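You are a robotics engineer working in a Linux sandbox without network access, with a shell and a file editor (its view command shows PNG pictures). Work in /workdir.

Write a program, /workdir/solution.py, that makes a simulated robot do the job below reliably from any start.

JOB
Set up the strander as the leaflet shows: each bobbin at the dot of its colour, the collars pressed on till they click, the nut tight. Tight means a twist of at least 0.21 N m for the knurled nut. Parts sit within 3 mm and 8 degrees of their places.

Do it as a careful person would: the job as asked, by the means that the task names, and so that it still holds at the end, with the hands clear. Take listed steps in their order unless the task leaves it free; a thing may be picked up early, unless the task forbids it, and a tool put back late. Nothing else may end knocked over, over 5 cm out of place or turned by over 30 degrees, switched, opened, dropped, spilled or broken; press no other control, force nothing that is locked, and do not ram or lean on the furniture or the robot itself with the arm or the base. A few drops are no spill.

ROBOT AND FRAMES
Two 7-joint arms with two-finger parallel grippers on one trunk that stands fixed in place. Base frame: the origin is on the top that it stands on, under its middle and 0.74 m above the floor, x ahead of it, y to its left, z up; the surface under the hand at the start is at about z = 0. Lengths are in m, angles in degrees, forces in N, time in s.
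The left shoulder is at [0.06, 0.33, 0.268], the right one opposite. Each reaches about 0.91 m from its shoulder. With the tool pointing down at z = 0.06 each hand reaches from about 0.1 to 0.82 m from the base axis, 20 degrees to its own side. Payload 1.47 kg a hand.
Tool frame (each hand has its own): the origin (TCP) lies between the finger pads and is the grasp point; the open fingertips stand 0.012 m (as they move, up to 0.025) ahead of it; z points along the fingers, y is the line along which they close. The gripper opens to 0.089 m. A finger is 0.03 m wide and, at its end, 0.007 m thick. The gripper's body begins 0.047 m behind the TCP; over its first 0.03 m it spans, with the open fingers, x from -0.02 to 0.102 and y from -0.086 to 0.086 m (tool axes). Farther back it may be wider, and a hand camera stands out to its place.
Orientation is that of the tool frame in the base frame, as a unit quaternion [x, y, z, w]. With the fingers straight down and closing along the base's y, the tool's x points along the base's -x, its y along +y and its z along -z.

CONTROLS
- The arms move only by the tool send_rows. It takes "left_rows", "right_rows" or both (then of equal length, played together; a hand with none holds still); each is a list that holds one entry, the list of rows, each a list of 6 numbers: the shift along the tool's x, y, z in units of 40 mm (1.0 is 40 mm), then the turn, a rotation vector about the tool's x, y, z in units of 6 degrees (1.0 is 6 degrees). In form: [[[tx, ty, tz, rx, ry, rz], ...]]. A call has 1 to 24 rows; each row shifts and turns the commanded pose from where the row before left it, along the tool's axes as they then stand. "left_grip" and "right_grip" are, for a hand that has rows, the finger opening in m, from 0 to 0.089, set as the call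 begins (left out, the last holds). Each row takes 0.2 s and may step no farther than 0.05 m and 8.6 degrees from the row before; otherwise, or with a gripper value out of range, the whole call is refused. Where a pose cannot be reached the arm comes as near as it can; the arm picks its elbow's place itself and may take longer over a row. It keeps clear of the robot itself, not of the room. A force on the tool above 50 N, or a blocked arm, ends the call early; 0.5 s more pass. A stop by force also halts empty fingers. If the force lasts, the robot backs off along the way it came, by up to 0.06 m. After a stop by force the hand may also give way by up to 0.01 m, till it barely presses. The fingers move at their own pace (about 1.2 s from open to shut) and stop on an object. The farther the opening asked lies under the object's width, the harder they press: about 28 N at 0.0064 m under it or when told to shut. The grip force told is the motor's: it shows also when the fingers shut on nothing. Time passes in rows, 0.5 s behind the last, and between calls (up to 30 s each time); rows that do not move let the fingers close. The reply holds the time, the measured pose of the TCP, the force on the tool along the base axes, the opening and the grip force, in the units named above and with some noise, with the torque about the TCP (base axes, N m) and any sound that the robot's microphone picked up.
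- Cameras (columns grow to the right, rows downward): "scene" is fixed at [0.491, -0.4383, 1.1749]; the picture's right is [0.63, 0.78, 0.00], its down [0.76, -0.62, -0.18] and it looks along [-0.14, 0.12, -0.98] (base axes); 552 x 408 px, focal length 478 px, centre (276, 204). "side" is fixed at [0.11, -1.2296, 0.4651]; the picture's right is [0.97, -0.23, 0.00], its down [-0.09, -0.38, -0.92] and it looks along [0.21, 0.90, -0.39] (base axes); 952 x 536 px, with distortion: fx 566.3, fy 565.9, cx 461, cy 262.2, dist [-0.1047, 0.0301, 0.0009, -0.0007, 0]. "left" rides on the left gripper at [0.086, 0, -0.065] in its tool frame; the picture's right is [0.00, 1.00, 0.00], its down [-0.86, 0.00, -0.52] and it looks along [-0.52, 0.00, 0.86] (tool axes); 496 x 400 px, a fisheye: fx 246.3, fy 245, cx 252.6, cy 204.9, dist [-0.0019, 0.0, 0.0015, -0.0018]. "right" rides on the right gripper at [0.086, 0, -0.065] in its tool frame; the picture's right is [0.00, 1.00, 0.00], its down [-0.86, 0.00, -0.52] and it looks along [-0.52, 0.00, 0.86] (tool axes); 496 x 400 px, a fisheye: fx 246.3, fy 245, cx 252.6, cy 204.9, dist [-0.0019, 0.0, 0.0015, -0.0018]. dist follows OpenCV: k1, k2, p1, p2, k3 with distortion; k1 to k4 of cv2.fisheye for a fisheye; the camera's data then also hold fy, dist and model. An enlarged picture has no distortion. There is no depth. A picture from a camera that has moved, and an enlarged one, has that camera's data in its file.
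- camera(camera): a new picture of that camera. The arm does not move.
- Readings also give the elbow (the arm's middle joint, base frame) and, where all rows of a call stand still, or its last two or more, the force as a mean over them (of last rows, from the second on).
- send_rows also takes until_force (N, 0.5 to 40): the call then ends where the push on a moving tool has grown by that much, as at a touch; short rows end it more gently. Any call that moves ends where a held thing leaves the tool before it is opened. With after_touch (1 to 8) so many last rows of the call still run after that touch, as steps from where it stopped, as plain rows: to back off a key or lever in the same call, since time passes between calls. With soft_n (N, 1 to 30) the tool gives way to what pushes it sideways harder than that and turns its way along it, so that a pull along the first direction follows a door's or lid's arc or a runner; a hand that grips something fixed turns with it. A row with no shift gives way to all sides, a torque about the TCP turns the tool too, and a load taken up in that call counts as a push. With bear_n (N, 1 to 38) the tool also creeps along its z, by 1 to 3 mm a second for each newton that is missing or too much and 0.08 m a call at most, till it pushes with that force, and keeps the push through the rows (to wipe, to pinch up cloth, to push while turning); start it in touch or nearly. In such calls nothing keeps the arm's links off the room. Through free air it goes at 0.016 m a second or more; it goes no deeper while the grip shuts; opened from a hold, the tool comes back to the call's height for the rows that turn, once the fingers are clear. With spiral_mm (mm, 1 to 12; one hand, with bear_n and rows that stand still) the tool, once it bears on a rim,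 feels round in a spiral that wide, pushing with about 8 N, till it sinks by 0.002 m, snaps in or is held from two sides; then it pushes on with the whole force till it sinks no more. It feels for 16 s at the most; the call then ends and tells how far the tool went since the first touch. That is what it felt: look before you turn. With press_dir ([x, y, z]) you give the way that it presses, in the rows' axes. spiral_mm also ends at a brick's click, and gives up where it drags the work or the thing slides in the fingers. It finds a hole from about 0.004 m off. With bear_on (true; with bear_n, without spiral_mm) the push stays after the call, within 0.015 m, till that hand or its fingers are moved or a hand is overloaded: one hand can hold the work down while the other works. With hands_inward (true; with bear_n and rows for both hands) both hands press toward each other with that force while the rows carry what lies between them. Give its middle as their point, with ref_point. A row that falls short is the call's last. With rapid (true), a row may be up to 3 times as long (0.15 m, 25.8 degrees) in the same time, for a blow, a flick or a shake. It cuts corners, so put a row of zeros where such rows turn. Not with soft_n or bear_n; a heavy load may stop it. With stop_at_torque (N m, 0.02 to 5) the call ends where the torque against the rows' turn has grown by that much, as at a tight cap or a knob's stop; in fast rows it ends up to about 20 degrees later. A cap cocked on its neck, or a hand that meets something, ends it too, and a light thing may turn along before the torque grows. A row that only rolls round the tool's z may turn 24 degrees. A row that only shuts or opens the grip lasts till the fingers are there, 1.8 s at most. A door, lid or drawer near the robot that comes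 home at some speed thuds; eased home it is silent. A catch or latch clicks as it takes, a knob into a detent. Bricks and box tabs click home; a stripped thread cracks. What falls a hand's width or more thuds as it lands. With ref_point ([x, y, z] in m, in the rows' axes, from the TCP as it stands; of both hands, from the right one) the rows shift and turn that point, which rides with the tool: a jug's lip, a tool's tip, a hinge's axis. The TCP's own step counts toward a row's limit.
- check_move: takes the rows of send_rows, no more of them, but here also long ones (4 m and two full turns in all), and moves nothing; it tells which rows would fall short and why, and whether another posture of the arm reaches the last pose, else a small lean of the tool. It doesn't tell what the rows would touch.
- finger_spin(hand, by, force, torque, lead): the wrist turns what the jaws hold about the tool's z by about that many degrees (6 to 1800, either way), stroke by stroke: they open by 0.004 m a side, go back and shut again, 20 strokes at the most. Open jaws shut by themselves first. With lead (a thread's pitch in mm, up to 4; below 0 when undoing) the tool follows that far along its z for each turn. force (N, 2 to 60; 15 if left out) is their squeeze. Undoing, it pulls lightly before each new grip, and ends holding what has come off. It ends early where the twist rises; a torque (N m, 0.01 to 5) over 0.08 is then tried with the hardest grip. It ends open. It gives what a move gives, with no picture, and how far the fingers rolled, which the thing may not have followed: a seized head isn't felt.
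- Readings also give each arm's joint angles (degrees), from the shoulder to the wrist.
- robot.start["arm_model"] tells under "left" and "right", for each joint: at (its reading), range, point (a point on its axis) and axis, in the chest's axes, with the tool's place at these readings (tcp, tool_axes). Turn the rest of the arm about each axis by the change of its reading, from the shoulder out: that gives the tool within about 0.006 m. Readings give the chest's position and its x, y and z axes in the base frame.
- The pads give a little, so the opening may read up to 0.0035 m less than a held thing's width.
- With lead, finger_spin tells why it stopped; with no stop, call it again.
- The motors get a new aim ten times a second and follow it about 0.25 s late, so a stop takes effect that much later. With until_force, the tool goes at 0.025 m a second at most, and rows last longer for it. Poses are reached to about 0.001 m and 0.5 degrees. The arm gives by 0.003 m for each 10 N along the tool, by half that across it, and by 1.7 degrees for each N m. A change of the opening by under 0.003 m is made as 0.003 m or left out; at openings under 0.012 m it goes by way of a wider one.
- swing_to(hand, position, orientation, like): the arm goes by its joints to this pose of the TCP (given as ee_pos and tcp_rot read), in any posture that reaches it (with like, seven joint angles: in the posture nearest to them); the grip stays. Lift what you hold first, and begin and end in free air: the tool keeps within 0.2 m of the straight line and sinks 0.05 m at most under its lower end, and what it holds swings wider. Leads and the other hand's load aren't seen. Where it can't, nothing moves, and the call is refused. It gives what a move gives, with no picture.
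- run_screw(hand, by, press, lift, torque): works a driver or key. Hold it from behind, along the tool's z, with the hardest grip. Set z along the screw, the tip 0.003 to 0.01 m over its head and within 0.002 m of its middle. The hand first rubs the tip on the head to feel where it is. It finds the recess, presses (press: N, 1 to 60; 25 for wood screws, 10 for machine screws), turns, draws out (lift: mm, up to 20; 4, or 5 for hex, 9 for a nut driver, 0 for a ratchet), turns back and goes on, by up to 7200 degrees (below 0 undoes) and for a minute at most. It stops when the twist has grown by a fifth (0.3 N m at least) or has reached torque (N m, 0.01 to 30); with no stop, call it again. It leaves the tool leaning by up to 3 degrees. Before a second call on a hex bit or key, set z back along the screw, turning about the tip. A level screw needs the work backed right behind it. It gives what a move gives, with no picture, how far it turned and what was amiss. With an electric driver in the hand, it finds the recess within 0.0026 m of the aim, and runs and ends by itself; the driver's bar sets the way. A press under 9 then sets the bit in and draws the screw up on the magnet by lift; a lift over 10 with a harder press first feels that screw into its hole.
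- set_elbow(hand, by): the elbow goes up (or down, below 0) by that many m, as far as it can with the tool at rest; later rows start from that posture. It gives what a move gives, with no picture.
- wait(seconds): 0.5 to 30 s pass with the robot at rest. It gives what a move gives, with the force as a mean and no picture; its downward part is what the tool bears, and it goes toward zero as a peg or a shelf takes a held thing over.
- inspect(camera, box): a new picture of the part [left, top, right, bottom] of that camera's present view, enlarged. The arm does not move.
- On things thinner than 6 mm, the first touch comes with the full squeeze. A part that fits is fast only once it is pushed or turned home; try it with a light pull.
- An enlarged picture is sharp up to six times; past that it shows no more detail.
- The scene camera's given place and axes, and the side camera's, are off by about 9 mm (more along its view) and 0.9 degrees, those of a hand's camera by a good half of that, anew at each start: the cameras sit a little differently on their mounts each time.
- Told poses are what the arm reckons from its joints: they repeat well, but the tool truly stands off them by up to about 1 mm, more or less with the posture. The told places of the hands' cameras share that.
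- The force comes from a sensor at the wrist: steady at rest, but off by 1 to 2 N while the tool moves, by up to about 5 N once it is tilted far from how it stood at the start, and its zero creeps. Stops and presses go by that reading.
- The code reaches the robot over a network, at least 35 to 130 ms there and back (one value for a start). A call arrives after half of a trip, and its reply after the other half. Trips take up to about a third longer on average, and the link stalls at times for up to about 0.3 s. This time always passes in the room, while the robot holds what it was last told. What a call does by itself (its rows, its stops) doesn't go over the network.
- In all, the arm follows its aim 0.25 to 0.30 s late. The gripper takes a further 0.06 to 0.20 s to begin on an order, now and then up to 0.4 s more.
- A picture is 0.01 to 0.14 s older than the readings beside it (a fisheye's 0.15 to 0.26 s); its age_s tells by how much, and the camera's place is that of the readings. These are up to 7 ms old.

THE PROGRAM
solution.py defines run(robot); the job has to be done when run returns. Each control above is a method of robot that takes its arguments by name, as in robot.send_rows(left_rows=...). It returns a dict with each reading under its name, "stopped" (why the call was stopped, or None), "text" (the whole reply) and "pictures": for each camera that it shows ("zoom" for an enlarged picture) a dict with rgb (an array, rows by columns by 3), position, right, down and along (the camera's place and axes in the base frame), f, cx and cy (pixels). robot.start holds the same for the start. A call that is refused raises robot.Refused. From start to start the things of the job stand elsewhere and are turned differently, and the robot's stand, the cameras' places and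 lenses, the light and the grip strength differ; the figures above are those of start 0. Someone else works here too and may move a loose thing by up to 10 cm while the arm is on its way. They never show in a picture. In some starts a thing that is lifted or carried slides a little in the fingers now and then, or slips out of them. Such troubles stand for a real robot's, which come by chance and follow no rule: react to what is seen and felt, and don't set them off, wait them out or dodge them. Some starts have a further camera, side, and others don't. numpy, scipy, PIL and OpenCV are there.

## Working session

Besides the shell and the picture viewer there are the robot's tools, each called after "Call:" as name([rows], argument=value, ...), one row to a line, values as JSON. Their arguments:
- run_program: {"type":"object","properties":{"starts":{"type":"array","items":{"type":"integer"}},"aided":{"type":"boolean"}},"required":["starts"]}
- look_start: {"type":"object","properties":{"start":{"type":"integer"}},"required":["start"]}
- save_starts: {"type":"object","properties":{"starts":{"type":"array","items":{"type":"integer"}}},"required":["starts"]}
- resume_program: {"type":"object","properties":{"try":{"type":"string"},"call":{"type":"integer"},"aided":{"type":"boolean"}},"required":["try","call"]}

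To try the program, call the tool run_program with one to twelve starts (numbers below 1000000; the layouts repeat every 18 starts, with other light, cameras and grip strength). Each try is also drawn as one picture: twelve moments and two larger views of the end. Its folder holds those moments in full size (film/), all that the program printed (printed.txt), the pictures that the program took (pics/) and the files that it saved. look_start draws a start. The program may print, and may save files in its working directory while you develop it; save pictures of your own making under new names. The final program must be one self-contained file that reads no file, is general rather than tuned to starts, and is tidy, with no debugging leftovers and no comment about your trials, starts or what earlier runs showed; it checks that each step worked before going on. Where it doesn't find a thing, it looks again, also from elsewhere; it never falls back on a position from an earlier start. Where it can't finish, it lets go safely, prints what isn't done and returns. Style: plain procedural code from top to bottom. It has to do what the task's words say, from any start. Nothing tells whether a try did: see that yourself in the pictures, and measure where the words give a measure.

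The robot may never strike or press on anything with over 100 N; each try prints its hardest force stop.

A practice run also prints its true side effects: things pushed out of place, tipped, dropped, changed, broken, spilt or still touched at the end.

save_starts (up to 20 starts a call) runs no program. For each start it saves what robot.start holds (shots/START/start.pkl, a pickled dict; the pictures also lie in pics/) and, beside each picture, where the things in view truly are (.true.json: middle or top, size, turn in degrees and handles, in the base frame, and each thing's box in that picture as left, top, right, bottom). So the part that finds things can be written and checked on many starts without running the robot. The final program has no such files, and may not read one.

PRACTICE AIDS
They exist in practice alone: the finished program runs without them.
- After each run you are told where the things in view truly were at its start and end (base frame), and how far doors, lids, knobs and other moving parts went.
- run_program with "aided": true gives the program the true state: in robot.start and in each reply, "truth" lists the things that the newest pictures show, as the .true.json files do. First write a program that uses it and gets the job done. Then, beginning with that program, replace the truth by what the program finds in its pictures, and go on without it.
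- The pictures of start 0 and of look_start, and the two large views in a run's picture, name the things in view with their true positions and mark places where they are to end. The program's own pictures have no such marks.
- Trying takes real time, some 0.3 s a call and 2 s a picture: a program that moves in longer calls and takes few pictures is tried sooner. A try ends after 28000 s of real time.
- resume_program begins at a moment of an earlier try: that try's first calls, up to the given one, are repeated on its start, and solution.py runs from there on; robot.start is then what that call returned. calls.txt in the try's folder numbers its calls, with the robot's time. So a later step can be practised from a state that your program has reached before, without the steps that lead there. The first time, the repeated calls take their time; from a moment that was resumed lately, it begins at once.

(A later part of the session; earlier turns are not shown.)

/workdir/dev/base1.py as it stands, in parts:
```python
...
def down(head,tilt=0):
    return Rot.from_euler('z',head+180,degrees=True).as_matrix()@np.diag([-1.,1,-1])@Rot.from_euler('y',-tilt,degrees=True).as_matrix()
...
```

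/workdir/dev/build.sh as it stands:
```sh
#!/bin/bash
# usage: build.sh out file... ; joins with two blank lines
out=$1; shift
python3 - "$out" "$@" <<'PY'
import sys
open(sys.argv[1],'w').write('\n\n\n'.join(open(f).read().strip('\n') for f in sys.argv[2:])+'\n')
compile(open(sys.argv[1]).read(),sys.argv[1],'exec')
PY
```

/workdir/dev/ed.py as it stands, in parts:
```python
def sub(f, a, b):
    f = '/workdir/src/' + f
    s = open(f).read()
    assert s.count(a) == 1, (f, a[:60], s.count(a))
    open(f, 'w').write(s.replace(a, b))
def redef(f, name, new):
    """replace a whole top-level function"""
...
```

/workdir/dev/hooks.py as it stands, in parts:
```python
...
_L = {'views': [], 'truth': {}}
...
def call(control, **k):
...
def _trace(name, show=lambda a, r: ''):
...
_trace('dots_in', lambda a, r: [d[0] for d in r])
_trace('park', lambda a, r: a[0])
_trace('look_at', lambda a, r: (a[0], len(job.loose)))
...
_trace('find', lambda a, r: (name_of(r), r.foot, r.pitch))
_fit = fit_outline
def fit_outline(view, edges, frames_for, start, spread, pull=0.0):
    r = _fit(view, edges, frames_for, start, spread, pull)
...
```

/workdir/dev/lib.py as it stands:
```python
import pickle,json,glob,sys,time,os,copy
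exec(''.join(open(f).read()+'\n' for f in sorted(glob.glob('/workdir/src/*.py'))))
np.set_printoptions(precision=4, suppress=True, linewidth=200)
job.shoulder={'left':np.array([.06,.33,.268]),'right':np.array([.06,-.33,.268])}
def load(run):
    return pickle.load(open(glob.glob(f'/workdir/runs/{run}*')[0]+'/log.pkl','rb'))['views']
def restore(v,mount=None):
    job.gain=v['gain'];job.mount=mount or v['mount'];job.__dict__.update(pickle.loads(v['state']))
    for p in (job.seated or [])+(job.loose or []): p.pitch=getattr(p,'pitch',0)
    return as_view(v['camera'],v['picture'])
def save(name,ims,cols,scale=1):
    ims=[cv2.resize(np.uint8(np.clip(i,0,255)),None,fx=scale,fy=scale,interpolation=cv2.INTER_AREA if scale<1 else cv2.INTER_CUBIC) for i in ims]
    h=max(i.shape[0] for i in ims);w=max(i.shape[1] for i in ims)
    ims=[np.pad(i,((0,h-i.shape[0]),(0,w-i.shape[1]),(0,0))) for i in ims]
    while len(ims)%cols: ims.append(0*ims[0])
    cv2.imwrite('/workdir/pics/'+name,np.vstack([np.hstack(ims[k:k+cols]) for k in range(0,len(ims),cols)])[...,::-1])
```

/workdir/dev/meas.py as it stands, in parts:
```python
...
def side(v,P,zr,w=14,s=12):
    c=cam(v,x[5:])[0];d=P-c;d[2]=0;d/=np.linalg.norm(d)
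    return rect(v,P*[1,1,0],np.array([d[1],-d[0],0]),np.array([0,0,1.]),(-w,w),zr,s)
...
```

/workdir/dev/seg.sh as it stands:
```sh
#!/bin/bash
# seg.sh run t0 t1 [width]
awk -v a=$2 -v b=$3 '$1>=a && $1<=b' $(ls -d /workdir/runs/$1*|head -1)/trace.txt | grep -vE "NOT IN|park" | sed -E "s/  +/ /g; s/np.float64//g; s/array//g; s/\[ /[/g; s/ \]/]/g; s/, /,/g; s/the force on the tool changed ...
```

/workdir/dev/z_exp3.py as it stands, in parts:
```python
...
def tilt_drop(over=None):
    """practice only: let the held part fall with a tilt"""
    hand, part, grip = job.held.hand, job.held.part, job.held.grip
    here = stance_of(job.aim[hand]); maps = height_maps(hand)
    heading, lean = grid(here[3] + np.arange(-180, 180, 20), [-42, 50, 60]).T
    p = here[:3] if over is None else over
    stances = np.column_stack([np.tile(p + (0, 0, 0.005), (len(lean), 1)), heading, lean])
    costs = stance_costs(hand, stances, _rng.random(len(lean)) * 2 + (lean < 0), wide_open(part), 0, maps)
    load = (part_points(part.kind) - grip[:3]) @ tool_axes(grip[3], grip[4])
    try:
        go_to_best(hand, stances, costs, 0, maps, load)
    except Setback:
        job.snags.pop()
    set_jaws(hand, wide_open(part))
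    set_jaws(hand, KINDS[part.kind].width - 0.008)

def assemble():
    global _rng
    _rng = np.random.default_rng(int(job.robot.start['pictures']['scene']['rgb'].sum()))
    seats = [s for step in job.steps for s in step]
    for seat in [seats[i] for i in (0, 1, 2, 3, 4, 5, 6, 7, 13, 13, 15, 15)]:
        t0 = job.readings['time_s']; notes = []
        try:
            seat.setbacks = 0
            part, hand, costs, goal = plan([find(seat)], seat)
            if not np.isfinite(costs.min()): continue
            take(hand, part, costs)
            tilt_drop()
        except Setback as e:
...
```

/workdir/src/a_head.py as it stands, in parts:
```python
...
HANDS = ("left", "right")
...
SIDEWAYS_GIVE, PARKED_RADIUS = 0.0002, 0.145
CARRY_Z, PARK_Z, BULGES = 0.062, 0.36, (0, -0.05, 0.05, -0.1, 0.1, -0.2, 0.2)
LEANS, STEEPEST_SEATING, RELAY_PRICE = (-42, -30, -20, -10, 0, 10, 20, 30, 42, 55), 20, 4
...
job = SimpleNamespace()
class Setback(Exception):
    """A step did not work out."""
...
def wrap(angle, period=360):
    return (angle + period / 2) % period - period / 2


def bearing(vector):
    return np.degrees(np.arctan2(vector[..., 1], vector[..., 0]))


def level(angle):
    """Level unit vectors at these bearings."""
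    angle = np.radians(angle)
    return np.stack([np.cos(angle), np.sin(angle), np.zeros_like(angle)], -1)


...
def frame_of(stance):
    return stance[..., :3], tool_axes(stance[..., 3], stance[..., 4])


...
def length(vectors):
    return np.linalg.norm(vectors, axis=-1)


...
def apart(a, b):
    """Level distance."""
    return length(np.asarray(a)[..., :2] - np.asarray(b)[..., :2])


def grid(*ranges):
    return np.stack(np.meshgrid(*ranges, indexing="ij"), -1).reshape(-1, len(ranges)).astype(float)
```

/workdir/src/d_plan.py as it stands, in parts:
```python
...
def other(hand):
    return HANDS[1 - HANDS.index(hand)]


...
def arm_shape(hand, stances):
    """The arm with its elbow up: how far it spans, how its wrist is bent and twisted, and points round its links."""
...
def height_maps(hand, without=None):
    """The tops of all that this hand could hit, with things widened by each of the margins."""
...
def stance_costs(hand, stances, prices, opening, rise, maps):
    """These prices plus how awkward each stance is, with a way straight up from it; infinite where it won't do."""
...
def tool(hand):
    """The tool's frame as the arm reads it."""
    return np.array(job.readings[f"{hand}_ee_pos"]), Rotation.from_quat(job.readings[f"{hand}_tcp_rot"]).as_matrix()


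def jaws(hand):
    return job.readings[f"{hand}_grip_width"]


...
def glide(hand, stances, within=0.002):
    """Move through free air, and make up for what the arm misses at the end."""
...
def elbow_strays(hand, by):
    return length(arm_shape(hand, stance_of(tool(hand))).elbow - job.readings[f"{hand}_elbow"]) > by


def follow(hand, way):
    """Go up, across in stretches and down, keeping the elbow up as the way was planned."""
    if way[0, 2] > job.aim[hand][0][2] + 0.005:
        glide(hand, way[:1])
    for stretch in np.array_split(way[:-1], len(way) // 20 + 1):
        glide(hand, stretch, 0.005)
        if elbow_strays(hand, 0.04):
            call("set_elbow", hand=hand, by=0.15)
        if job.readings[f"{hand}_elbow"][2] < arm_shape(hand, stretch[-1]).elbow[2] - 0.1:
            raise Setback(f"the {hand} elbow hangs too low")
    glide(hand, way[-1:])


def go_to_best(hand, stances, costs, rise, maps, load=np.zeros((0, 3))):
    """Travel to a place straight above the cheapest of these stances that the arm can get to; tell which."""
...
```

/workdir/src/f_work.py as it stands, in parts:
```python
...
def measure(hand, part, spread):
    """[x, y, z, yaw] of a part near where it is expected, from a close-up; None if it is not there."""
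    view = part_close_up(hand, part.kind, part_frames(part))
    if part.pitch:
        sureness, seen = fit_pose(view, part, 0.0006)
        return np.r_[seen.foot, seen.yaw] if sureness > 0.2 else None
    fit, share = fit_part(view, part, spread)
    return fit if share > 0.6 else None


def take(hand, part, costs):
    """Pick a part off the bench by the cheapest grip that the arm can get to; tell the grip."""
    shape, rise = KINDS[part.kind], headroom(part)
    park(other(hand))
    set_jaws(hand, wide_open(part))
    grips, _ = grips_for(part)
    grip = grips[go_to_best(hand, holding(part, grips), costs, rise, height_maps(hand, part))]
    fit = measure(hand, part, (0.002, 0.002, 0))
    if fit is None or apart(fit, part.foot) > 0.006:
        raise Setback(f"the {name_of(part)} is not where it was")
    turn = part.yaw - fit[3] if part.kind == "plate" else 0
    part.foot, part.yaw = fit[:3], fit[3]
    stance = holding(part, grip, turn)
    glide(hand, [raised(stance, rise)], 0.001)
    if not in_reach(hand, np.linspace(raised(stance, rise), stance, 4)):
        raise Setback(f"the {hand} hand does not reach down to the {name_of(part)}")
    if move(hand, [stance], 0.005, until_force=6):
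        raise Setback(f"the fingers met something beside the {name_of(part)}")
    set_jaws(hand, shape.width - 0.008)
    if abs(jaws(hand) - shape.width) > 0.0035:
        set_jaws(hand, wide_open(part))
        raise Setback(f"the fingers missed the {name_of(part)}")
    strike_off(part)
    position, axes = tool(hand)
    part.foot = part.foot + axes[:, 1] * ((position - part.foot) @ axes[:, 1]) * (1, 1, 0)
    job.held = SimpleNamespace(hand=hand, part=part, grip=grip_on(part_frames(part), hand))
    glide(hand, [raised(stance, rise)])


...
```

```bash
cd /workdir && cat > dev/kin.py <<'E'
exec(open('/workdir/dev/lib.py').read())
import re
S=pickle.load(open('/workdir/shots/0/start.pkl','rb'))
AM={h:{k:np.array(v) for k,v in S['arm_model'][h].items()} for h in HANDS}
CH=np.array(S['chest position'])
def fk(h,q):
    m=AM[h];R=np.eye(3);t=np.zeros(3);P=[];A=[]
    for p,a,d in zip(m['point'],m['axis'],q-m['at']):
        P.append(R@p+t);A.append(R@a)
        r=Rotation.from_rotvec(a/length(a)*d,degrees=True).as_matrix()
        t=t+R@(p-r@p);R=R@r
    return R@m['tcp']+t+CH,R@m['tool_axes'].T,np.array(P)+CH,np.array(A)
def track(h,q,way,w=np.ones(7),k=0.0,pref=None,damp=1e-2):
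    out=[];q=np.array(q,float)
    for st in way:
        g,ga=frame_of(st)
        for it in range(8):
            p,R,P,A=fk(h,q)
            e=np.r_[g-p,0.3*Rotation.from_matrix(ga@R.T).as_rotvec()]
            J=np.r_[np.cross(A,p-P).T,0.3*A.T]*w
            Ji=J.T@np.linalg.inv(J@J.T+damp**2*np.eye(6))
            dq=w*(Ji@e)
            if k: dq+=(np.eye(7)-Ji@J)@np.radians(pref-q)*k
            q=q+np.degrees(dq)
        out.append(q.copy())
    return np.array(out)
def calls(run):
    for l in open(glob.glob(f'/workdir/runs/{run}*')[0]+'/trace.txt'):
        m=re.match(r'\s*([\d.]+)\s+(send_|set_e|finge|swing) ([lr]) (\d*).*?\[([^\[\]]*)\] F .* J (\[[^\]]*\])(.*)',l)
        if m: yield float(m[1]),m[2],{'l':'left','r':'right'}[m[3]],int(m[4] or 0),np.array(m[5].split(),float),np.array(eval(m[6]),float),m[7]
E
cat > dev/k1.py <<'E'
exec(open('/workdir/dev/kin.py').read())
print({k:v for k,v in AM['left'].items() if k not in('at','point','axis','range')})
last={};n=0
for run in ('021_start2','021_start5'):
  last={}
  for t,c,h,rows,st,q,note in calls(run):
    if h in last and c=='send_' and rows>5 and 'out of reach' not in note:
        s0,q0=last[h]
        sh=job.shoulder[h]
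        e=np.array([[bearing(s[:3]-sh),apart(s,sh),s[2],s[3],s[4]] for s in (s0,st)]);e[1,3]=e[0,3]+wrap(e[1,3]-e[0,3])
        az,r,z,hd,ln=np.linspace(*e,20).T
        way=np.column_stack([sh[:2]+r[:,None]*level(az)[:,:2],z,hd,ln])
        qq=track(h,q0,way)[-1]
        if abs(e[1,4]-e[0,4])>25 or np.abs(qq-q).max()>15:
            print(t,h[0],q0.astype(int),'->',q.astype(int),'sim',qq.round().astype(int),'elb %.0f'%(1000*length(fk(h,q)[2][3]-fk(h,qq)[2][3])))
    last[h]=(st,q)
E
python3 dev/k1.py 2>&1 | head -70 | sed -E 's/ +/ /g'
```

```text
{'slides': array([False, False, False, False, False, False, False]), 'tcp': array([ 0.3912, -0.0062, 0.115 ]), 'tool_axes': array([[-1. , 0.0011, 0.0002],
 [ 0.0011, 1. , 0.0003],
 [-0.0002, 0.0003, -1. ]])}
187.3 r [ 39 34 18 91 -12 56 1] -> [-12 55 63 107 5 35 -90] sim [-13 56 64 107 4 35 -89] elb 4
196.6 r [ 17 32 26 104 49 49 -116] -> [ 45 27 12 75 -6 78 -63] sim [ 46 27 11 75 -5 79 -63] elb 2
269.0 l [ 6 -8 18 153 52 23 94] -> [ 5 10 20 136 -67 64 141] sim [ 6 10 20 136 -66 64 141] elb 2
273.6 l [ 5 7 20 136 -65 64 138] -> [ 1 -9 1 121 0 68 62] sim [ 1 -9 1 120 0 68 62] elb 2
300.0 l [ 9 -4 8 134 1 49 91] -> [ 3 8 1 130 37 58 50] sim [ 3 8 2 130 37 58 50] elb 1
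311.9 l [ 3 12 2 130 37 56 46] -> [ 12 -2 4 133 1 49 76] sim [ 11 -2 5 133 1 49 76] elb 1
363.8 l [ 13 13 5 122 16 66 31] -> [ 16 -8 1 154 2 14 -3] sim [ 16 -8 1 154 2 14 -3] elb 1
366.2 l [ 16 -8 1 154 2 14 -3] -> [ 83 -62 -99 152 28 9 -116] sim [ 47 21 -64 146 99 78 -151] elb 368
379.8 l [ 117 -15 -132 145 87 51 -152] -> [ 101 40 -102 124 42 71 9] sim [ 101 39 -102 125 40 70 10] elb 7
424.9 l [ 92 4 -149 104 2 78 2] -> [ 56 12 -150 107 6 84 -5] sim [ 76 11 -167 107 2 84 -2] elb 19
477.6 r [ 60 13 10 123 -4 45 -92] -> [ 58 -5 13 150 45 15 -66] sim [ 59 -4 12 150 45 15 -65] elb 3
162.8 r [58 34 -8 90 5 56 19] -> [ -8 46 57 112 26 27 -98] sim [ -7 44 55 111 30 28 -101] elb 11
172.6 r [ 12 31 32 109 54 40 -114] -> [ 43 28 13 73 -6 79 -49] sim [ 44 28 12 73 -5 79 -50] elb 2
248.9 l [ 0 -19 11 155 -4 85 -9] -> [ 0 -72 0 158 0 94 -15] sim [ -1 -72 0 158 0 94 -16] elb 4
300.0 l [ 8 -42 4 175 -24 69 -40] -> [ 24 -54 -95 147 -11 74 -118] sim [ 24 -52 -95 147 -9 74 -120] elb 12
312.4 l [ 39 -14 -107 146 23 78 -152] -> [ 71 91 -133 158 49 106 -122] sim [ 70 92 -133 157 50 108 -123] elb 10
330.3 l [ 143 44 -171 165 7 59 -34] -> [ 133 31 -141 145 21 62 -22] sim [ 149 26 -155 145 12 60 -14] elb 46
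337.6 l [ 159 25 -164 146 8 59 -10] -> [ 137 16 -140 149 15 45 15] sim [ 153 14 -157 149 8 44 20] elb 25
350.9 l [ 136 14 -139 151 14 41 16] -> [ 149 20 -165 168 102 39 -136] sim [ 230 50 -256 177 26 -12 -90] elb 262
359.3 l [ 146 26 -162 168 98 41 -128] -> [ 121 36 -135 133 25 76 -56] sim [ 127 33 -139 133 22 74 -53] elb 23
396.4 l [ 174 25 -146 143 16 58 137] -> [ 150 5 -120 126 5 57 58] sim [ 182 3 -150 127 2 56 60] elb 13
402.9 l [ 148 5 -116 126 5 56 -30] -> [ 158 32 -128 140 28 64 -138] sim [ 173 25 -141 140 18 61 -129] elb 52
414.3 l [ 166 27 -135 140 22 62 -132] -> [105 19 -93 122 22 61 -51] sim [ 128 1 -110 123 1 58 -35] elb 88
454.6 l [ 127 6 -143 145 6 40 -6] -> [ 114 3 -153 150 71 55 -140] sim [ 147 2 -186 150 70 54 -139] elb 8
463.9 l [ 112 6 -152 150 69 58 -136] -> [ 104 29 -130 128 24 74 -82] sim [ 107 28 -132 128 22 73 -81] elb 8
511.4 l [ 104 47 -149 170 18 74 -22] -> [ 98 69 -158 181 39 68 -94] sim [ 115 66 -180 183 16 59 -78] elb 95
514.8 l [ 98 69 -158 181 39 68 -94] -> [ 65 20 -156 162 30 85 -167] sim [ 97 19 -189 163 23 80 -159] elb 57
523.7 l [ 65 24 -157 162 30 89 -167] -> [ 77 84 -157 156 24 106 -153] sim [ 77 84 -157 156 24 106 -153] elb 2
537.6 l [ 97 64 -169 166 10 77 -50] -> [ 92 58 -153 168 24 69 -82] sim [ 108 54 -169 169 10 65 -69] elb 79
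608.5 r [46 64 17 46 25 84 70] -> [54 37 13 65 6 86 59] sim [55 37 12 64 6 87 59] elb 2
611.9 r [54 37 13 65 6 86 59] -> [ 62 28 13 76 -14 69 46] sim [ 62 28 12 76 -14 69 46] elb 2
794.6 l [ 93 10 -149 111 5 75 -1] -> [ 57 13 -152 107 6 84 -6] sim [ 76 12 -168 107 2 84 -2] elb 19
923.6 r [ 14 -24 -18 164 -11 40 7] -> [ 11 2 25 153 -55 74 156] sim [-53 -37 93 157 -23 51 130] elb 193
931.7 r [ 11 -2 25 153 -53 75 153] -> [ 18 -40 -15 144 -10 75 84] sim [ 17 -40 -15 144 -10 75 83] elb 2
1122.0 l [ 175 -105 -91 91 -60 38 -52] -> [142 -23 -62 130 -60 61 95] sim [158 -42 -69 129 -74 78 102] elb 98
1127.2 l [118 -14 -43 132 -50 51 89] -> [ 86 48 -41 60 30 82 141] sim [ 88 48 -44 60 31 82 140] elb 4
1166.2 r [-43 -15 -40 107 -10 85 9] -> [-36 -41 2 159 -26 42 57] sim [-36 -41 2 159 -26 42 57] elb 1
1170.0 r [-36 -41 2 159 -26 42 57] -> [-28 -34 76 167 -36 42 132] sim [-29 -39 80 168 -28 39 127] elb 30
1185.8 r [ 10 -8 33 164 -63 62 153] -> [ 25 0 -46 141 22 66 26] sim [ 27 0 -48 141 22 66 26] elb 1
1230.6 r [ 10 -28 0 170 -42 36 -75] -> [ 35 -38 -82 170 44 39 -140] sim [ 35 -37 -82 170 44 40 -140] elb 4
1243.8 r [ 14 -12 -55 167 67 61 -156] -> [-50 -44 -1 162 30 38 -56] sim [-51 -43 0 162 30 38 -56] elb 4
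1248.4 r [-50 -44 -1 162 30 38 -56] -> [-89 -11 -1 107 0 84 0] sim [-92 -11 2 107 0 84 0] elb 3
1347.8 r [ -7 -22 14 162 8 40 0] -> [-30 -19 76 162 -52 54 146] sim [-34 -62 97 165 12 37 99] elb 230
1357.1 r [-19 -21 64 162 -50 56 142] -> [ 8 -36 -2 143 -1 73 67] sim [ 9 -36 -3 143 -2 73 67] elb 4
1458.2 r [ 29 -40 0 180 -53 35 -77] -> [ 26 30 -33 116 31 99 -175] sim [ 39 36 -48 114 36 104 -181] elb 44
1470.0 r [ 14 27 -20 115 27 97 -171] -> [ 25 -31 -6 160 -4 50 -128] sim [ 23 -30 -5 160 -3 50 -129] elb 5
1534.9 r [ 43 -31 -14 173 -65 39 -67] -> [ 49 -32 -43 161 -14 45 -86] sim [ 49 -32 -43 161 -15 45 -86] elb 2
1539.4 r [ 31 -26 -23 162 1 44 -98] -> [ 7 -23 -31 174 75 48 -147] sim [ 37 -46 -69 178 44 23 -127] elb 153
1554.0 r [ -13 -19 -10 173 80 56 -149] -> [-59 -43 15 160 40 43 -58] sim [-57 -43 13 161 38 42 -57] elb 8
1559.2 r [-59 -44 15 160 40 43 -58] -> [-103 -12 12 107 2 84 -2] sim [-106 -12 14 107 3 84 -3] elb 3
1644.8 r [ 15 -52 0 176 0 76 0] -> [ 0 -37 24 181 18 56 -11] sim [ 15 -35 0 181 0 54 0] elb 57
1658.2 r [-13 -26 18 160 10 87 0] -> [ -6 -82 9 159 9 103 -3] sim [ -6 -82 9 159 9 103 -3] elb 3
```

```bash
cd /workdir && cat dev/ed.py && cat > /tmp/e.py <<'E'
exec(open('/workdir/dev/ed.py').read())
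redef('d_plan.py','follow','''def follow(hand, way):
    """Go up, across in stretches and down, keeping the elbow up as the way was planned; a steep lean draws it down."""
    if way[0, 2] > job.aim[hand][0][2] + 0.005:
        glide(hand, way[:1])
    steps = 20 if np.abs(way[:, 4]).max() < 25 else 3
    for stretch in np.array_split(way[:-1], len(way) // steps + 1):
        glide(hand, stretch, 0.005)
        if elbow_strays(hand, 0.04):
            call("set_elbow", hand=hand, by=0.15)
        if job.readings[f"{hand}_elbow"][2] < arm_shape(hand, stretch[-1]).elbow[2] - 0.1:
            raise Setback(f"the {hand} elbow hangs too low")
    glide(hand, way[-1:])
''')
redef('d_plan.py','park','''def rest_at(hand, azimuth, radii):
    """Go to an upright stance high over the bench, as near as may be to this bearing from the shoulder."""
    shoulder, maps = job.shoulder[hand], height_maps(hand)
    azimuths, radius = grid(np.arange(-45, 166, 15) * np.sign(shoulder[1]), radii).T
    stances = np.column_stack([shoulder[:2] + radius[:, None] * level(azimuths)[:, :2],
                               np.full(len(radius), PARK_Z), azimuths, np.zeros(len(radius))])
    costs = stance_costs(hand, stances, np.abs(azimuths - azimuth) / 20 - radius, jaws(hand), 0, maps)
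    return stances[go_to_best(hand, stances, costs, 0, maps)]


def unwind(hand):
    """Undo a half turn of the upper arm about itself, at a place where it stands upright and the tool stays put."""
    if abs(job.readings[f"{hand}_joint angles"][2]) > 95:
        azimuth = rest_at(hand, bearing(job.aim[hand][0] - job.shoulder[hand]), [UPRIGHT_ARM_REACH])[3]
        call("swing_to", hand=hand, position=job.readings[f"{hand}_ee_pos"], orientation=job.readings[f"{hand}_tcp_rot"],
             like=[-azimuth * np.sign(job.shoulder[hand][1]), 0, 0, 95, 0, 85, 0])
        job.aim[hand] = tool(hand)


def park(hand):
    """Swing the arm out to its own side."""
    if hand not in job.parked:
        unwind(hand)
        rest_at(hand, 95 * np.sign(job.shoulder[hand][1]), [0.42, 0.32])
        job.parked.add(hand)
''')
sub('a_head.py','CARRY_Z, PARK_Z, BULGES = 0.062, 0.36, (0, -0.05, 0.05, -0.1, 0.1, -0.2, 0.2)','CARRY_Z, PARK_Z, UPRIGHT_ARM_REACH = 0.062, 0.36, 0.472\nBULGES = (0, -0.05, 0.05, -0.1, 0.1, -0.2, 0.2)')
sub('e_learn.py','''    park(other(hand))
    go_to_best(hand, stances, costs, 0, maps)
    return hand''','''    park(other(hand))
    unwind(hand)
    go_to_best(hand, stances, costs, 0, maps)
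    return hand''')
sub('f_work.py','if sureness > 0.2 else','if sureness > 0.3 else')
E
python3 /tmp/e.py && python3 - <<'E'
s=open('/workdir/dev/z_exp3.py').read()
s=s.replace("        job.snags.pop()\n","        del job.snags[n:]\n").replace("    try:\n        go_to_best","    n = len(job.snags)\n    try:\n        go_to_best")
s=s.replace("(0, 1, 2, 3, 4, 5, 6, 7, 13, 13, 15, 15)","(6, 7, 15, 15, 13, 0, 1, 2, 3, 4, 5)")
open('/workdir/dev/z_exp3.py','w').write(s)
s=open('/workdir/dev/hooks.py').read()
s=s.replace("_trace('park',","_trace('fit_pose', lambda a, r: '%.2f' % r[0]) if 0 else 0\n_trace('park',")
s=s.replace("_fit = fit_outline\n","""_fit_pose = fit_pose
def fit_pose(*a):
    r = _fit_pose(*a); _L['fit'] = (None, round(float(r[0]), 2)); return r
_fit = fit_outline
""")
open('/workdir/dev/hooks.py','w').write(s)
E
dev/build.sh solution.py src/*.py dev/hooks.py dev/z_exp3.py; grep -n "def rest_at" -B3 -A30 solution.py | head -50
```

```text
def sub(f, a, b):
    f = '/workdir/src/' + f
    s = open(f).read()
    assert s.count(a) == 1, (f, a[:60], s.count(a))
    open(f, 'w').write(s.replace(a, b))
def redef(f, name, new):
    """replace a whole top-level function"""
    import re
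    f = '/workdir/src/' + f
    s = open(f).read()
    m = re.search(r'^def %s\(.*?(?=\n\n\n|\n*\Z)' % name, s, re.S | re.M)
    assert m, name
    s = s[:m.start()] + new.strip('\n') + s[m.end():]
    open(f, 'w').write(s.replace('\n\n\n\n\n\n', '\n\n\n'))
890-    raise Setback(f"the {hand} hand finds no way")
891-
892-
893:def rest_at(hand, azimuth, radii):
894-    """Go to an upright stance high over the bench, as near as may be to this bearing from the shoulder."""
895-    shoulder, maps = job.shoulder[hand], height_maps(hand)
896-    azimuths, radius = grid(np.arange(-45, 166, 15) * np.sign(shoulder[1]), radii).T
897-    stances = np.column_stack([shoulder[:2] + radius[:, None] * level(azimuths)[:, :2],
898-                               np.full(len(radius), PARK_Z), azimuths, np.zeros(len(radius))])
899-    costs = stance_costs(hand, stances, np.abs(azimuths - azimuth) / 20 - radius, jaws(hand), 0, maps)
900-    return stances[go_to_best(hand, stances, costs, 0, maps)]
901-
902-
903-def unwind(hand):
904-    """Undo a half turn of the upper arm about itself, at a place where it stands upright and the tool stays put."""
905-    if abs(job.readings[f"{hand}_joint angles"][2]) > 95:
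906-        azimuth = rest_at(hand, bearing(job.aim[hand][0] - job.shoulder[hand]), [UPRIGHT_ARM_REACH])[3]
907-        call("swing_to", hand=hand, position=job.readings[f"{hand}_ee_pos"], orientation=job.readings[f"{hand}_tcp_rot"],
908-             like=[-azimuth * np.sign(job.shoulder[hand][1]), 0, 0, 95, 0, 85, 0])
909-        job.aim[hand] = tool(hand)
910-
911-
912-def park(hand):
913-    """Swing the arm out to its own side."""
914-    if hand not in job.parked:
915-        unwind(hand)
916-        rest_at(hand, 95 * np.sign(job.shoulder[hand][1]), [0.42, 0.32])
917-        job.parked.add(hand)
918-
919-
920-def take_picture(camera):
921-    call("wait", seconds=0.5)
922-    return as_view(camera, call("camera", camera=camera)["pictures"][camera])
923-
```

```bash
cd /workdir && sed -i 's/np.arange(-45, 166, 15)/np.arange(-15, 166, 15)/' src/d_plan.py && dev/build.sh solution.py src/*.py dev/hooks.py dev/z_exp3.py
```

```text
(no output)
```

Call:
run_program(starts=[2,7,9,12], aided=true)

```text
start 2: the program ran to its end; ended at 628 s after 1172 calls; force stops 0; side effects: none; picture: runs/022_start2/film.png
truly, at the start (base frame, m): red core bobbin middle [0.421, 0.155, 0.025], turned 151.0 degrees; blue core bobbin middle [0.233, 0.125, 0.025], turned -145.0 degrees; yellow core bobbin middle [0.347, 0.313, 0.025], turned -119.0 degrees; green core bobbin middle [0.586, 0.277, 0.025], turned -120.0 degrees; brown core bobbin middle [0.219, 0.272, 0.025], turned 3.0 degrees; white core bobbin middle [0.333, 0.212, 0.025], turned -117.0 degrees; lay plate middle [0.451, -0.234, 0.009], turned 11.0 degrees; die bridge middle [0.327, -0.555, 0.008], turned -157.0 degrees; closing die middle [0.363, -0.426, 0.011], turned -140.0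 degrees; locking collar middle [0.184, -0.094, 0.008], turned 123.0 degrees; locking collar middle [0.184, -0.269, 0.008], turned 37.0 degrees; locking collar middle [0.29, -0.369, 0.008], turned 172.0 degrees; locking collar middle [0.304, -0.238, 0.008], turned 160.0 degrees; locking collar middle [0.297, -0.294, 0.008], turned 149.0 degrees; locking collar middle [0.353, -0.298, 0.008], turned 145.0 degrees; knurled nut middle [0.488, -0.346, 0.011], turned 22.0 degrees
truly, at the end (base frame, m): red core bobbin middle [0.421, 0.155, 0.025], turned 151.0 degrees; blue core bobbin middle [0.233, 0.125, 0.025], turned -145.0 degrees; yellow core bobbin middle [0.347, 0.313, 0.025], turned -119.0 degrees; green core bobbin middle [0.586, 0.277, 0.025], turned -120.0 degrees; brown core bobbin middle [0.219, 0.272, 0.025], turned 3.0 degrees; white core bobbin middle [0.333, 0.212, 0.025], turned -117.0 degrees; lay plate middle [0.451, -0.234, 0.009], turned 11.0 degrees; die bridge middle [0.327, -0.555, 0.008], turned -157.0 degrees; closing die middle [0.45, -0.311, 0.011], turned 87.0 degrees; locking collar middle [0.184, -0.094, 0.008], turned 123.0 degrees; locking collar middle [0.184, -0.269, 0.008], turned 37.0 degrees; locking collar middle [0.29, -0.369, 0.008], turned 172.0 degrees; locking collar middle [0.304, -0.238, 0.008], turned 160.0 degrees; locking collar middle [0.259, -0.313, 0.008], turned 65.0 degrees; locking collar middle [0.398, -0.229, 0.011], turned 65.0 degrees; knurled nut middle [0.488, -0.346, 0.011], turned 22.0 degrees
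collar OK 137-335 0
collar OK 335-470 0
die OK 470-508 pre: the right hand was stopped in row 2 (right hand): the held t 0
die FAILED 508-557 the right hand finds no way the right hand finds no way the right hand finds no way
nut FAILED 557-557 pre: the right hand finds no way the right hand finds no way the right hand finds no way the right hand finds no way
red bobbin FAILED 557-557 pre: the right hand finds no way the right hand finds no way the right hand finds no way the right hand finds no way
blue bobbin FAILED 557-557 pre: the right hand finds no way the right hand finds no way the right hand finds no way the right hand finds no way
yellow bobbin FAILED 557-557 pre: the right hand finds no way the right hand finds no way the right hand finds no way the right hand finds no way
green bobbin FAILED 557-557 pre: the right hand finds no way the right hand finds no way the right hand finds no way the right hand finds no way
brown bobbin FAILED 557-557 pre: the right hand finds no way the right hand finds no way the right hand finds no way the right hand finds no way
white bobbin FAILED 557-557 pre: the right hand finds no way the right hand finds no way the right hand finds no way the right hand finds no way
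The strander is set up.
real 819 s, robot 628 s

start 7: the program ran to its end; ended at 895 s after 594 calls; force stops 0; side effects: none; picture: runs/022_start7/film.png
truly, at the start (base frame, m): red core bobbin middle [0.545, 0.342, 0.025], turned 169.0 degrees; blue core bobbin middle [0.107, 0.153, 0.025], turned -117.0 degrees; yellow core bobbin middle [0.27, 0.258, 0.025], turned 171.0 degrees; green core bobbin middle [0.389, 0.383, 0.025], turned 171.0 degrees; brown core bobbin middle [0.284, 0.371, 0.025], turned 104.0 degrees; white core bobbin middle [0.378, 0.251, 0.025], turned 94.0 degrees; lay plate middle [0.53, -0.253, 0.009], turned -78.0 degrees; die bridge middle [0.141, -0.13, 0.008], turned 81.0 degrees; closing die middle [0.301, -0.456, 0.011], turned -52.0 degrees; locking collar middle [0.252, -0.147, 0.008], turned -126.0 degrees; locking collar middle [0.307, -0.199, 0.008], turned 143.0 degrees; locking collar middle [0.258, -0.316, 0.008], turned -171.0 degrees; locking collar middle [0.306, -0.138, 0.008], turned -180.0 degrees; locking collar middle [0.257, -0.237, 0.008], turned -162.0 degrees; locking collar middle [0.397, -0.235, 0.008], turned 105.0 degrees; knurled nut middle [0.498, -0.371, 0.011], turned 46.0 degrees
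truly, at the end (base frame, m): red core bobbin middle [0.545, 0.342, 0.025], turned 169.0 degrees; blue core bobbin middle [0.107, 0.153, 0.025], turned -117.0 degrees; yellow core bobbin middle [0.27, 0.258, 0.025], turned 171.0 degrees; green core bobbin middle [0.389, 0.383, 0.025], turned 171.0 degrees; brown core bobbin middle [0.284, 0.371, 0.025], turned 104.0 degrees; white core bobbin middle [0.378, 0.251, 0.025], turned 94.0 degrees; lay plate middle [0.53, -0.253, 0.009], turned -78.0 degrees; die bridge middle [0.141, -0.13, 0.008], turned 81.0 degrees; closing die middle [0.357, -0.451, 0.011], turned 99.0 degrees; locking collar middle [0.252, -0.147, 0.008], turned -126.0 degrees; locking collar middle [0.307, -0.199, 0.008], turned 143.0 degrees; locking collar middle [0.258, -0.316, 0.008], turned -171.0 degrees; locking collar middle [0.306, -0.138, 0.008], turned -180.0 degrees; locking collar middle [0.257, -0.237, 0.008], turned -162.0 degrees; locking collar middle [0.43, -0.191, 0.008], turned 111.0 degrees; knurled nut middle [0.498, -0.371, 0.011], turned 46.0 degrees
collar OK 135-227 0
collar OK 227-401 0
die FAILED 401-889 90 the fingers missed the die 90 the fingers missed the die 90 the fingers missed the die
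Traceback (most recent call last):
  File "solution.py", line 1747, in run
    _run(robot)
    ~~~~^^^^^^^
  File "solution.py", line 1639, in run
    assemble()
    ~~~~~~~~^^
  File "solution.py", line 1781, in assemble
    part, hand, costs, goal = plan([find(seat)], seat)
                              ~~~~^^^^^^^^^^^^^^^^^^^^
  File "solution.py", line 1684, in g
    r = f(*a, **k)
  File "solution.py", line 1204, in plan
    takes.append((part, hand, grip_costs(hand, part, prices + variety, height_maps(hand, part))))
                              ~~~~~~~~~~^^^^^^^^^^^^^^^^^^^^^^^^^^^^^^^^^^^^^^^^^^^^^^^^^^^^^^^
  File "solution.py", line 1173, in grip_costs
    return stance_costs(hand, stances, prices, wide_open(part), headroom(part), maps)
  File "solution.py", line 737, in stance_costs
    costs = prices + np.zeros(len(stances))
            ~~~~~~~^~~~~~~~~~~~~~~~~~~~~~~~
ValueError: operands could not be broadcast together with shapes (1200,) (20,) 

real 789 s, robot 895 s

start 9: the program ran to its end; ended at 1758 s after 1212 calls; force stops 0; side effects: sc blue on the floor; picture: runs/022_start9/film.png
truly, at the start (base frame, m): red core bobbin middle [0.444, 0.415, 0.025], turned 65.0 degrees; blue core bobbin middle [0.207, 0.364, 0.025], turned 58.0 degrees; yellow core bobbin middle [0.204, 0.53, 0.025], turned -168.0 degrees; green core bobbin middle [0.446, 0.658, 0.025], turned -73.0 degrees; brown core bobbin middle [0.117, 0.643, 0.025], turned 30.0 degrees; white core bobbin middle [0.327, 0.533, 0.025], turned -13.0 degrees; lay plate middle [0.072, 0.133, 0.009], turned -121.0 degrees; die bridge middle [0.299, -0.246, 0.008], turned 158.0 degrees; closing die middle [0.239, -0.086, 0.011], turned 129.0 degrees; locking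 collar middle [0.462, 0.158, 0.008], turned 81.0 degrees; locking collar middle [0.353, 0.051, 0.008], turned 159.0 degrees; locking collar middle [0.416, -0.029, 0.008], turned -107.0 degrees; locking collar middle [0.466, 0.053, 0.008], turned 80.0 degrees; locking collar middle [0.309, -0.004, 0.008], turned -146.0 degrees; locking collar middle [0.372, -0.132, 0.008], turned 1.0 degrees; knurled nut middle [0.572, -0.05, 0.011], turned -5.0 degrees
truly, at the end (base frame, m): red core bobbin middle [0.443, 0.412, 0.025], turned 57.0 degrees; blue core bobbin middle [-1.467, 4.771, -0.714], turned 166.0 degrees; yellow core bobbin middle [0.199, 0.6, 0.025], turned -22.0 degrees; green core bobbin middle [0.32, 0.684, 0.025], turned -75.0 degrees; brown core bobbin middle [0.127, 0.66, 0.025], turned 59.0 degrees; white core bobbin middle [0.378, 0.526, 0.025], turned -51.0 degrees; lay plate middle [0.072, 0.133, 0.009], turned -121.0 degrees; die bridge middle [0.299, -0.246, 0.008], turned 158.0 degrees; closing die middle [0.305, -0.081, 0.011], turned -168.0 degrees; locking collar middle [0.462, 0.158, 0.008], turned 81.0 degrees; locking collar middle [0.353, 0.051, 0.008], turned 159.0 degrees; locking collar middle [0.385, -0.058, 0.008], turned -39.0 degrees; locking collar middle [0.466, 0.053, 0.008], turned 80.0 degrees; locking collar middle [0.309, -0.004, 0.008], turned -146.0 degrees; locking collar middle [0.372, -0.132, 0.008], turned 1.0 degrees; knurled nut middle [0.55, -0.102, 0.011], turned 49.0 degrees
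collar OK 144-326 0
collar OK 326-494 0
die OK 494-741 pre: the left hand was stopped in row 2 (left hand): the held thi 0
die OK 741-847 0
nut OK 847-1004 90 0
red bobbin OK 1004-1070 0
blue bobbin FAILED 1070-1455 the blue bobbin is not to be found
yellow bobbin OK 1455-1580 90 0
green bobbin OK 1580-1641 0
brown bobbin OK 1641-1692 0
white bobbin OK 1692-1746 0
The strander is set up.
real 1558 s, robot 1758 s

start 12: the program ran to its end; ended at 1764 s after 1216 calls; force stops 0; side effects: none; picture: runs/022_start12/film.png
truly, at the start (base frame, m): red core bobbin middle [0.44, -0.112, 0.025], turned 168.0 degrees; blue core bobbin middle [0.213, -0.096, 0.025], turned -173.0 degrees; yellow core bobbin middle [0.367, 0.097, 0.025], turned 161.0 degrees; green core bobbin middle [0.43, -0.02, 0.025], turned -96.0 degrees; brown core bobbin middle [0.169, -0.009, 0.025], turned 145.0 degrees; white core bobbin middle [0.325, 0.0, 0.025], turned -123.0 degrees; lay plate middle [0.63, -0.583, 0.009], turned -62.0 degrees; die bridge middle [0.208, -0.746, 0.008], turned 162.0 degrees; closing die middle [0.19, -0.483, 0.011], turned -21.0 degrees; locking collar middle [0.24, -0.371, 0.008], turned -159.0 degrees; locking collar middle [0.315, -0.434, 0.008], turned -142.0 degrees; locking collar middle [0.146, -0.524, 0.008], turned 7.0 degrees; locking collar middle [0.47, -0.341, 0.008], turned -109.0 degrees; locking collar middle [0.371, -0.453, 0.008], turned 157.0 degrees; locking collar middle [0.381, -0.541, 0.008], turned -84.0 degrees; knurled nut middle [0.438, -0.468, 0.011], turned 152.0 degrees
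truly, at the end (base frame, m): red core bobbin middle [0.43, -0.088, 0.025], turned -154.0 degrees; blue core bobbin middle [0.149, -0.15, 0.025], turned 165.0 degrees; yellow core bobbin middle [0.367, 0.097, 0.025], turned 161.0 degrees; green core bobbin middle [0.43, -0.018, 0.025], turned -96.0 degrees; brown core bobbin middle [0.137, -0.03, 0.025], turned 73.0 degrees; white core bobbin middle [0.274, -0.057, 0.025], turned 90.0 degrees; lay plate middle [0.63, -0.583, 0.009], turned -62.0 degrees; die bridge middle [0.208, -0.746, 0.008], turned 162.0 degrees; closing die middle [0.354, -0.542, 0.011], turned -78.0 degrees; locking collar middle [0.24, -0.371, 0.008], turned -159.0 degrees; locking collar middle [0.315, -0.434, 0.008], turned -142.0 degrees; locking collar middle [0.146, -0.524, 0.008], turned 7.0 degrees; locking collar middle [0.47, -0.341, 0.008], turned -109.0 degrees; locking collar middle [0.371, -0.453, 0.008], turned 157.0 degrees; locking collar middle [0.416, -0.592, 0.008], turned 63.0 degrees; knurled nut middle [0.424, -0.489, 0.011], turned 115.0 degrees
collar OK 152-226 0
collar OK 226-335 0
die OK 335-813 0
die OK 813-975 0
nut OK 975-1197 0
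red bobbin OK 1197-1256 0
blue bobbin FAILED 1256-1432 90 the right hand was stopped in row 3 (right hand): the arm was blocked  the right hand was stopped in row 3 (right hand): the arm was blocked  the right hand was stopped in row 3 (right hand): the arm was blocked 
yellow bobbin FAILED 1432-1439 pre: the right hand was stopped in row 3 (right hand): the arm wa the right hand was stopped in row 3 (right hand): the arm was blocked  the right hand was stopped in row 3 (right hand): the arm was blocked  the right hand was stopped in row 3 (right hand): the arm was blocked 
green bobbin OK 1439-1461 pre: the right hand was stopped in row 3 (right hand): the arm wa 0
brown bobbin OK 1461-1637 0
white bobbin OK 1637-1742 0
The strander is set up.
real 1640 s, robot 1764 s
```

```bash
cd /workdir && J=1 dev/seg.sh 022_start2 535 558 200 | tail -14; grep "NOT IN" runs/022_start2/trace.txt | sed -n '1,400p' | awk '$1>550' | head -4 | cut -c1-220; echo; J=1 dev/seg.sh 022_start12 1370 1440 220 | tail -42
```

```text
 557.1 SETBACK in find the right hand finds no way
 557.1 recover 
 557.1 plan ('white bobbin',([0.3321,0.212 ,0.]),'left','cost 1.3',([0.,0.]),'to',([0.2806,0.0257,0.04]))
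 557.1 SETBACK in look_at the right hand finds no way
 557.1 SETBACK in find the right hand finds no way
 557.1 recover 
 557.1 plan ('white bobbin',([0.3321,0.212 ,0.]),'left','cost 1.4',([300.,0.]),'to',([0.2806,0.0257,0.04]))
 557.1 SETBACK in look_at the right hand finds no way
 557.1 SETBACK in find the right hand finds no way
 557.1 recover 
 557.1 plan ('white bobbin',([0.3321,0.212 ,0.]),'right','cost 0.8',([345.,0.]),'to',([0.2806,0.0257,0.04]))
 557.1 SETBACK in look_at the right hand finds no way
 557.1 SETBACK in find the right hand finds no way
 557.1 recover 
 557.1 NOT IN REACH right [ 0.5159 -0.2077  0.36   15.      0.    ] 10 (row 7: joint 6, 7 at its end (1 is at the shoulder); short by 0.015 m and 1.0 degrees; an
 557.1 NOT IN REACH right [ 0.532  -0.3299  0.36   -0.      0.    ] 15 (row 12: joint 6, 7 at its end (1 is at the shoulder); short by 0.022 m and 1.0 degrees; a
 557.1 NOT IN REACH right [  0.5159  -0.4521   0.36   -15.       0.    ] 21 (row 17: joint 1, 6, 7 at its end (1 is at the shoulder); short by 0.009 m and 0.0 degrees
 557.1 NOT IN REACH right [  0.4688  -0.5659   0.36   -30.       0.    ] 21 (row 17: joint 1, 6 at its end (1 is at the shoulder); short by 0.019 m and 1.0 degrees; a

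1421.6 lower 1.2 mm
1422.6 send_ r 1 {'right_grip': 0.062} [0.1351 -0.1499 0.035 0.256 58.1537] F [0.2,-0.1,0.5] w 0.0619 J [137,3,-18,169,-56,62,171] 
1423.6 send_ r 2 [0.1356 -0.1506 0.0989 0.2561 57.6416] F [0.4,-0.1,0.7] w 0.0619 J [136,-19,-14,172,-51,77,160] 
1423.6 set_down ('blue bobbin',0)
1423.6 plan ('blue bobbin',([0.15,-0.15,0.]),'right','cost 1.8',([45.,0.]),'to',([0.2807,-0.3253,0.04]))
1424.8 send_ r 1 [0.1354 -0.1508 0.1076 0.1001 58.1537] F [0.1,-0.3,0.4] w 0.0619 J [136,-21,-14,172,-50,80,158] 
1426.1 send_ r 3 [0.1361 -0.1524 0.1257 8.3619 47.4386] F [0.2,-0.1,0.5] w 0.0619 J [135,-51,-16,180,-53,86,141] 
1427.2 set_e r {'by': 0.15} [0.1359 -0.1522 0.1256 8.3126 47.5356] F [0.3,-0.2,0.5] w 0.0619 J [124,-50,-4,181,-47,79,136] ['right hand out of reach,approached as far as the arm can: row 1']
1428.6 send_ r 3 [0.1375 -0.1543 0.1509 19.8734 33.3597] F [0.2,-0.2,0.2] w 0.0619 J [148,-96,-33,181,-61,115,121] ['the right forearm leant on something,up to 56 N','row 3 (right hand): the arm was blocked (forearm on s
1428.6 SETBACK in look_at the right hand was row 3 (right hand): the arm was blocked (forearm on something outside)
1428.6 SETBACK in find the right hand was row 3 (right hand): the arm was blocked (forearm on something outside)
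1428.6 recover 
1428.6 plan ('blue bobbin',([0.15,-0.15,0.]),'right','cost 3.3',([45.,0.]),'to',([0.2807,-0.3253,0.04]))
1429.8 send_ r 1 [0.1373 -0.1543 0.1585 19.7074 33.7299] F [0.3,-0.2,0.3] w 0.0619 J [149,-94,-31,179,-59,115,121] ['the right forearm leant on something,up to 19 N']
1430.9 send_ r 3 [0.1384 -0.1556 0.1609 21.4581 32.2842] F [0.1,-0.1,0.4] w 0.0619 J [148,-97,-31,179,-59,116,118] ['the right forearm leant on something,up to 84 N','row 3 (right hand): the arm was blocked (forearm on s
1430.9 SETBACK in look_at the right hand was row 3 (right hand): the arm was blocked (forearm on something outside)
1430.9 SETBACK in find the right hand was row 3 (right hand): the arm was blocked (forearm on something outside)
1430.9 recover 
1430.9 plan ('blue bobbin',([0.15,-0.15,0.]),'right','cost 2.8',([120.,0.]),'to',([0.2807,-0.3253,0.04]))
1432.3 send_ r 3 [0.14 -0.1557 0.1635 21.7273 32.6789] F [0.3,-0.2,0.4] w 0.0619 J [148,-97,-30,179,-59,116,117] ['the right forearm leant on something,up to 47 N','row 3 (right hand): the arm was blocked (forearm on som
1432.3 SETBACK in look_at the right hand was row 3 (right hand): the arm was blocked (forearm on something outside)
1432.3 SETBACK in find the right hand was row 3 (right hand): the arm was blocked (forearm on something outside)
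1432.3 plan ('yellow bobbin',([0.3664,0.0979,0.]),'right','cost 0.7',([60.,0.]),'to',([0.3682,-0.3251,0.04]))
1433.9 send_ r 3 [0.1415 -0.1531 0.1675 22.1923 32.8825] F [0.3,-0.2,0.4] w 0.0619 J [148,-97,-30,179,-59,116,116] ['the right forearm leant on something,up to 52 N','row 3 (right hand): the arm was blocked (forearm on s
1433.9 SETBACK in look_at the right hand was row 3 (right hand): the arm was blocked (forearm on something outside)
1433.9 SETBACK in find the right hand was row 3 (right hand): the arm was blocked (forearm on something outside)
1433.9 recover 
1433.9 plan ('yellow bobbin',([0.3664,0.0979,0.]),'right','cost 2.7',([105.,0.]),'to',([0.3682,-0.3251,0.04]))
1435.5 send_ r 3 [0.1434 -0.1512 0.1706 22.8181 33.2797] F [0.2,-0.2,0.2] w 0.0619 J [148,-98,-29,178,-59,116,115] ['the right forearm leant on something,up to 49 N','row 3 (right hand): the arm was blocked (forearm on s
1435.5 SETBACK in look_at the right hand was row 3 (right hand): the arm was blocked (forearm on something outside)
1435.5 SETBACK in find the right hand was row 3 (right hand): the arm was blocked (forearm on something outside)
1435.5 recover 
1435.5 plan ('yellow bobbin',([0.3664,0.0979,0.]),'right','cost 2.3',([60.,0.]),'to',([0.3682,-0.3251,0.04]))
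1437.1 send_ r 3 [0.1464 -0.1452 0.1732 23.9379 33.2739] F [0.3,0.3,0.9] w 0.0619 J [148,-97,-30,178,-61,116,113] ['the right forearm leant on something,up to 71 N','row 3 (right hand): the arm was blocked (forearm on so
1437.1 SETBACK in look_at the right hand was row 3 (right hand): the arm was blocked (forearm on something outside)
1437.1 SETBACK in find the right hand was row 3 (right hand): the arm was blocked (forearm on something outside)
1437.1 recover 
1437.1 plan ('yellow bobbin',([0.3664,0.0979,0.]),'right','cost 0.9',([60.,0.]),'to',([0.3682,-0.3251,0.04]))
1438.6 send_ r 3 [0.1485 -0.1418 0.1765 24.6021 33.5848] F [0.2,-0.2,0.4] w 0.0619 J [148,-97,-31,177,-62,116,112] ['the right forearm leant on something,up to 51 N','row 3 (right hand): the arm was blocked (forearm on s
1438.6 SETBACK in look_at the right hand was row 3 (right hand): the arm was blocked (forearm on something outside)
1438.6 SETBACK in find the right hand was row 3 (right hand): the arm was blocked (forearm on something outside)
1438.6 plan ('green bobbin',([0.4294,-0.0176,0.]),'right','cost 0.0',([75.,0.]),'to',([0.4118,-0.2493,0.04]))
```

```bash
cd /workdir && dev/seg.sh 022_start7 401 700 170 | grep -vE "send_|set_e" | head -50; dev/seg.sh 022_start7 600 700 170 | grep -B8 -A1 "fingers missed" | head -24
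```

```text
 409.3 picture 35 camera right
 409.3 look_at (([0.4447,-0.2002,0.]),14)
 409.3 strays_in ('die',[[0.379,-0.04,0.038]])
 414.3 picture 36 inspect right
 414.3 pose_in ('die','sure 0.40',([0.3788,-0.0333,0.038]),90,82,'TRUE',[])
 422.6 picture 37 inspect right
 422.6 pose_in ('die','sure 0.46',([0.3857,-0.0488,0.038]),90,90,'TRUE',[])
 430.4 picture 38 inspect right
 430.4 pose_in ('die','sure 0.44',([0.3769,-0.0385,0.038]),0,0,'TRUE',[])
 439.8 picture 39 inspect right
 439.8 pose_in ('die','sure 0.44',([0.3679,-0.0341,0.038]),0,0,'TRUE',[])
 466.3 picture 40 camera left
 466.3 look_at (([0.4451,0.2998,0.]),14)
 466.3 strays_in ('die',[])
 474.7 picture 41 camera left
 474.7 look_at (([0.1751,0.3 ,0.]),14)
 474.7 strays_in ('die',[[0.121,0.166,0.0],[0.091,0.166,0.0]])
 480.6 picture 42 inspect left
 480.6 pose_in ('die','sure 0.33',([0.1198,0.1634,0.]),90,106,'TRUE',[])
 488.2 picture 43 inspect left
 488.2 pose_in ('die','sure 0.31',([0.1203,0.1647,0.]),90,137,'TRUE',[])
 503.7 picture 44 inspect left
 503.7 pose_in ('die','sure 0.30',([0.1146,0.1572,0.]),90,82,'TRUE',[])
 511.6 picture 45 inspect left
 511.6 pose_in ('die','sure 0.26',([0.122 ,0.1662,0.]),0,0,'TRUE',[])
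 525.7 picture 46 inspect left
 525.7 pose_in ('die','sure 0.32',([0.0877,0.1696,0.]),0,0,'TRUE',[])
 535.2 picture 47 inspect left
 535.2 pose_in ('die','sure 0.36',([0.0965,0.1629,0.]),0,0,'TRUE',[])
 553.2 picture 48 inspect left
 553.2 pose_in ('die','sure 0.32',([0.0951,0.1639,0.]),90,133,'TRUE',[])
 562.3 picture 49 inspect left
 562.3 pose_in ('die','sure 0.41',([0.0907,0.1574,0.]),90,92,'TRUE',[])
 574.9 picture 50 camera left
 574.9 look_at (([0.1747,-0.2 ,0.]),15)
 574.9 strays_in ('die',[])
 574.9 plan ('die',([0.3007,-0.4565,0.]),'right','cost 0.0',([330.,0.]),'to',([0.3249,0.0499,0.192]))
 604.4 picture 51 camera right
 604.4 look_at (([0.3007,-0.4565,0.]),15)
 604.4 find ('die',([0.3018,-0.4572,0.]),0)
 604.4 plan ('die',([0.3018,-0.4572,0.]),'right','cost 0.0',([330.,0.]),'to',([0.3249,0.0499,0.192]))
 610.2 picture 52 inspect right
 610.2 measure ('die',([-0.8,0.2,0.]),(0.0),0.96)
 617.6 take ('die',([-0.0003,0.0002,0.0368,-29.9071,-0.1107]))
 642.9 picture 53 camera right
 642.9 look_at (([0.3013,-0.456 ,0.]),15)
 642.9 strays_in ('die',[[0.471,-0.614,0.0],[0.253,-0.602,0.0],[0.393,-0.614,0.0],[0.343,-0.614,0.0],[0.429,-0.614,0.0],[0.283,-0.612,0.0],[0.313,-0.612,0.0],[0.499,-0.60
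 648.9 picture 54 inspect right
 648.9 pose_in ('die','sure 0.35',([0.2541,-0.603 ,-0.]),90,56,'TRUE',[])
 657.9 picture 55 inspect right
```

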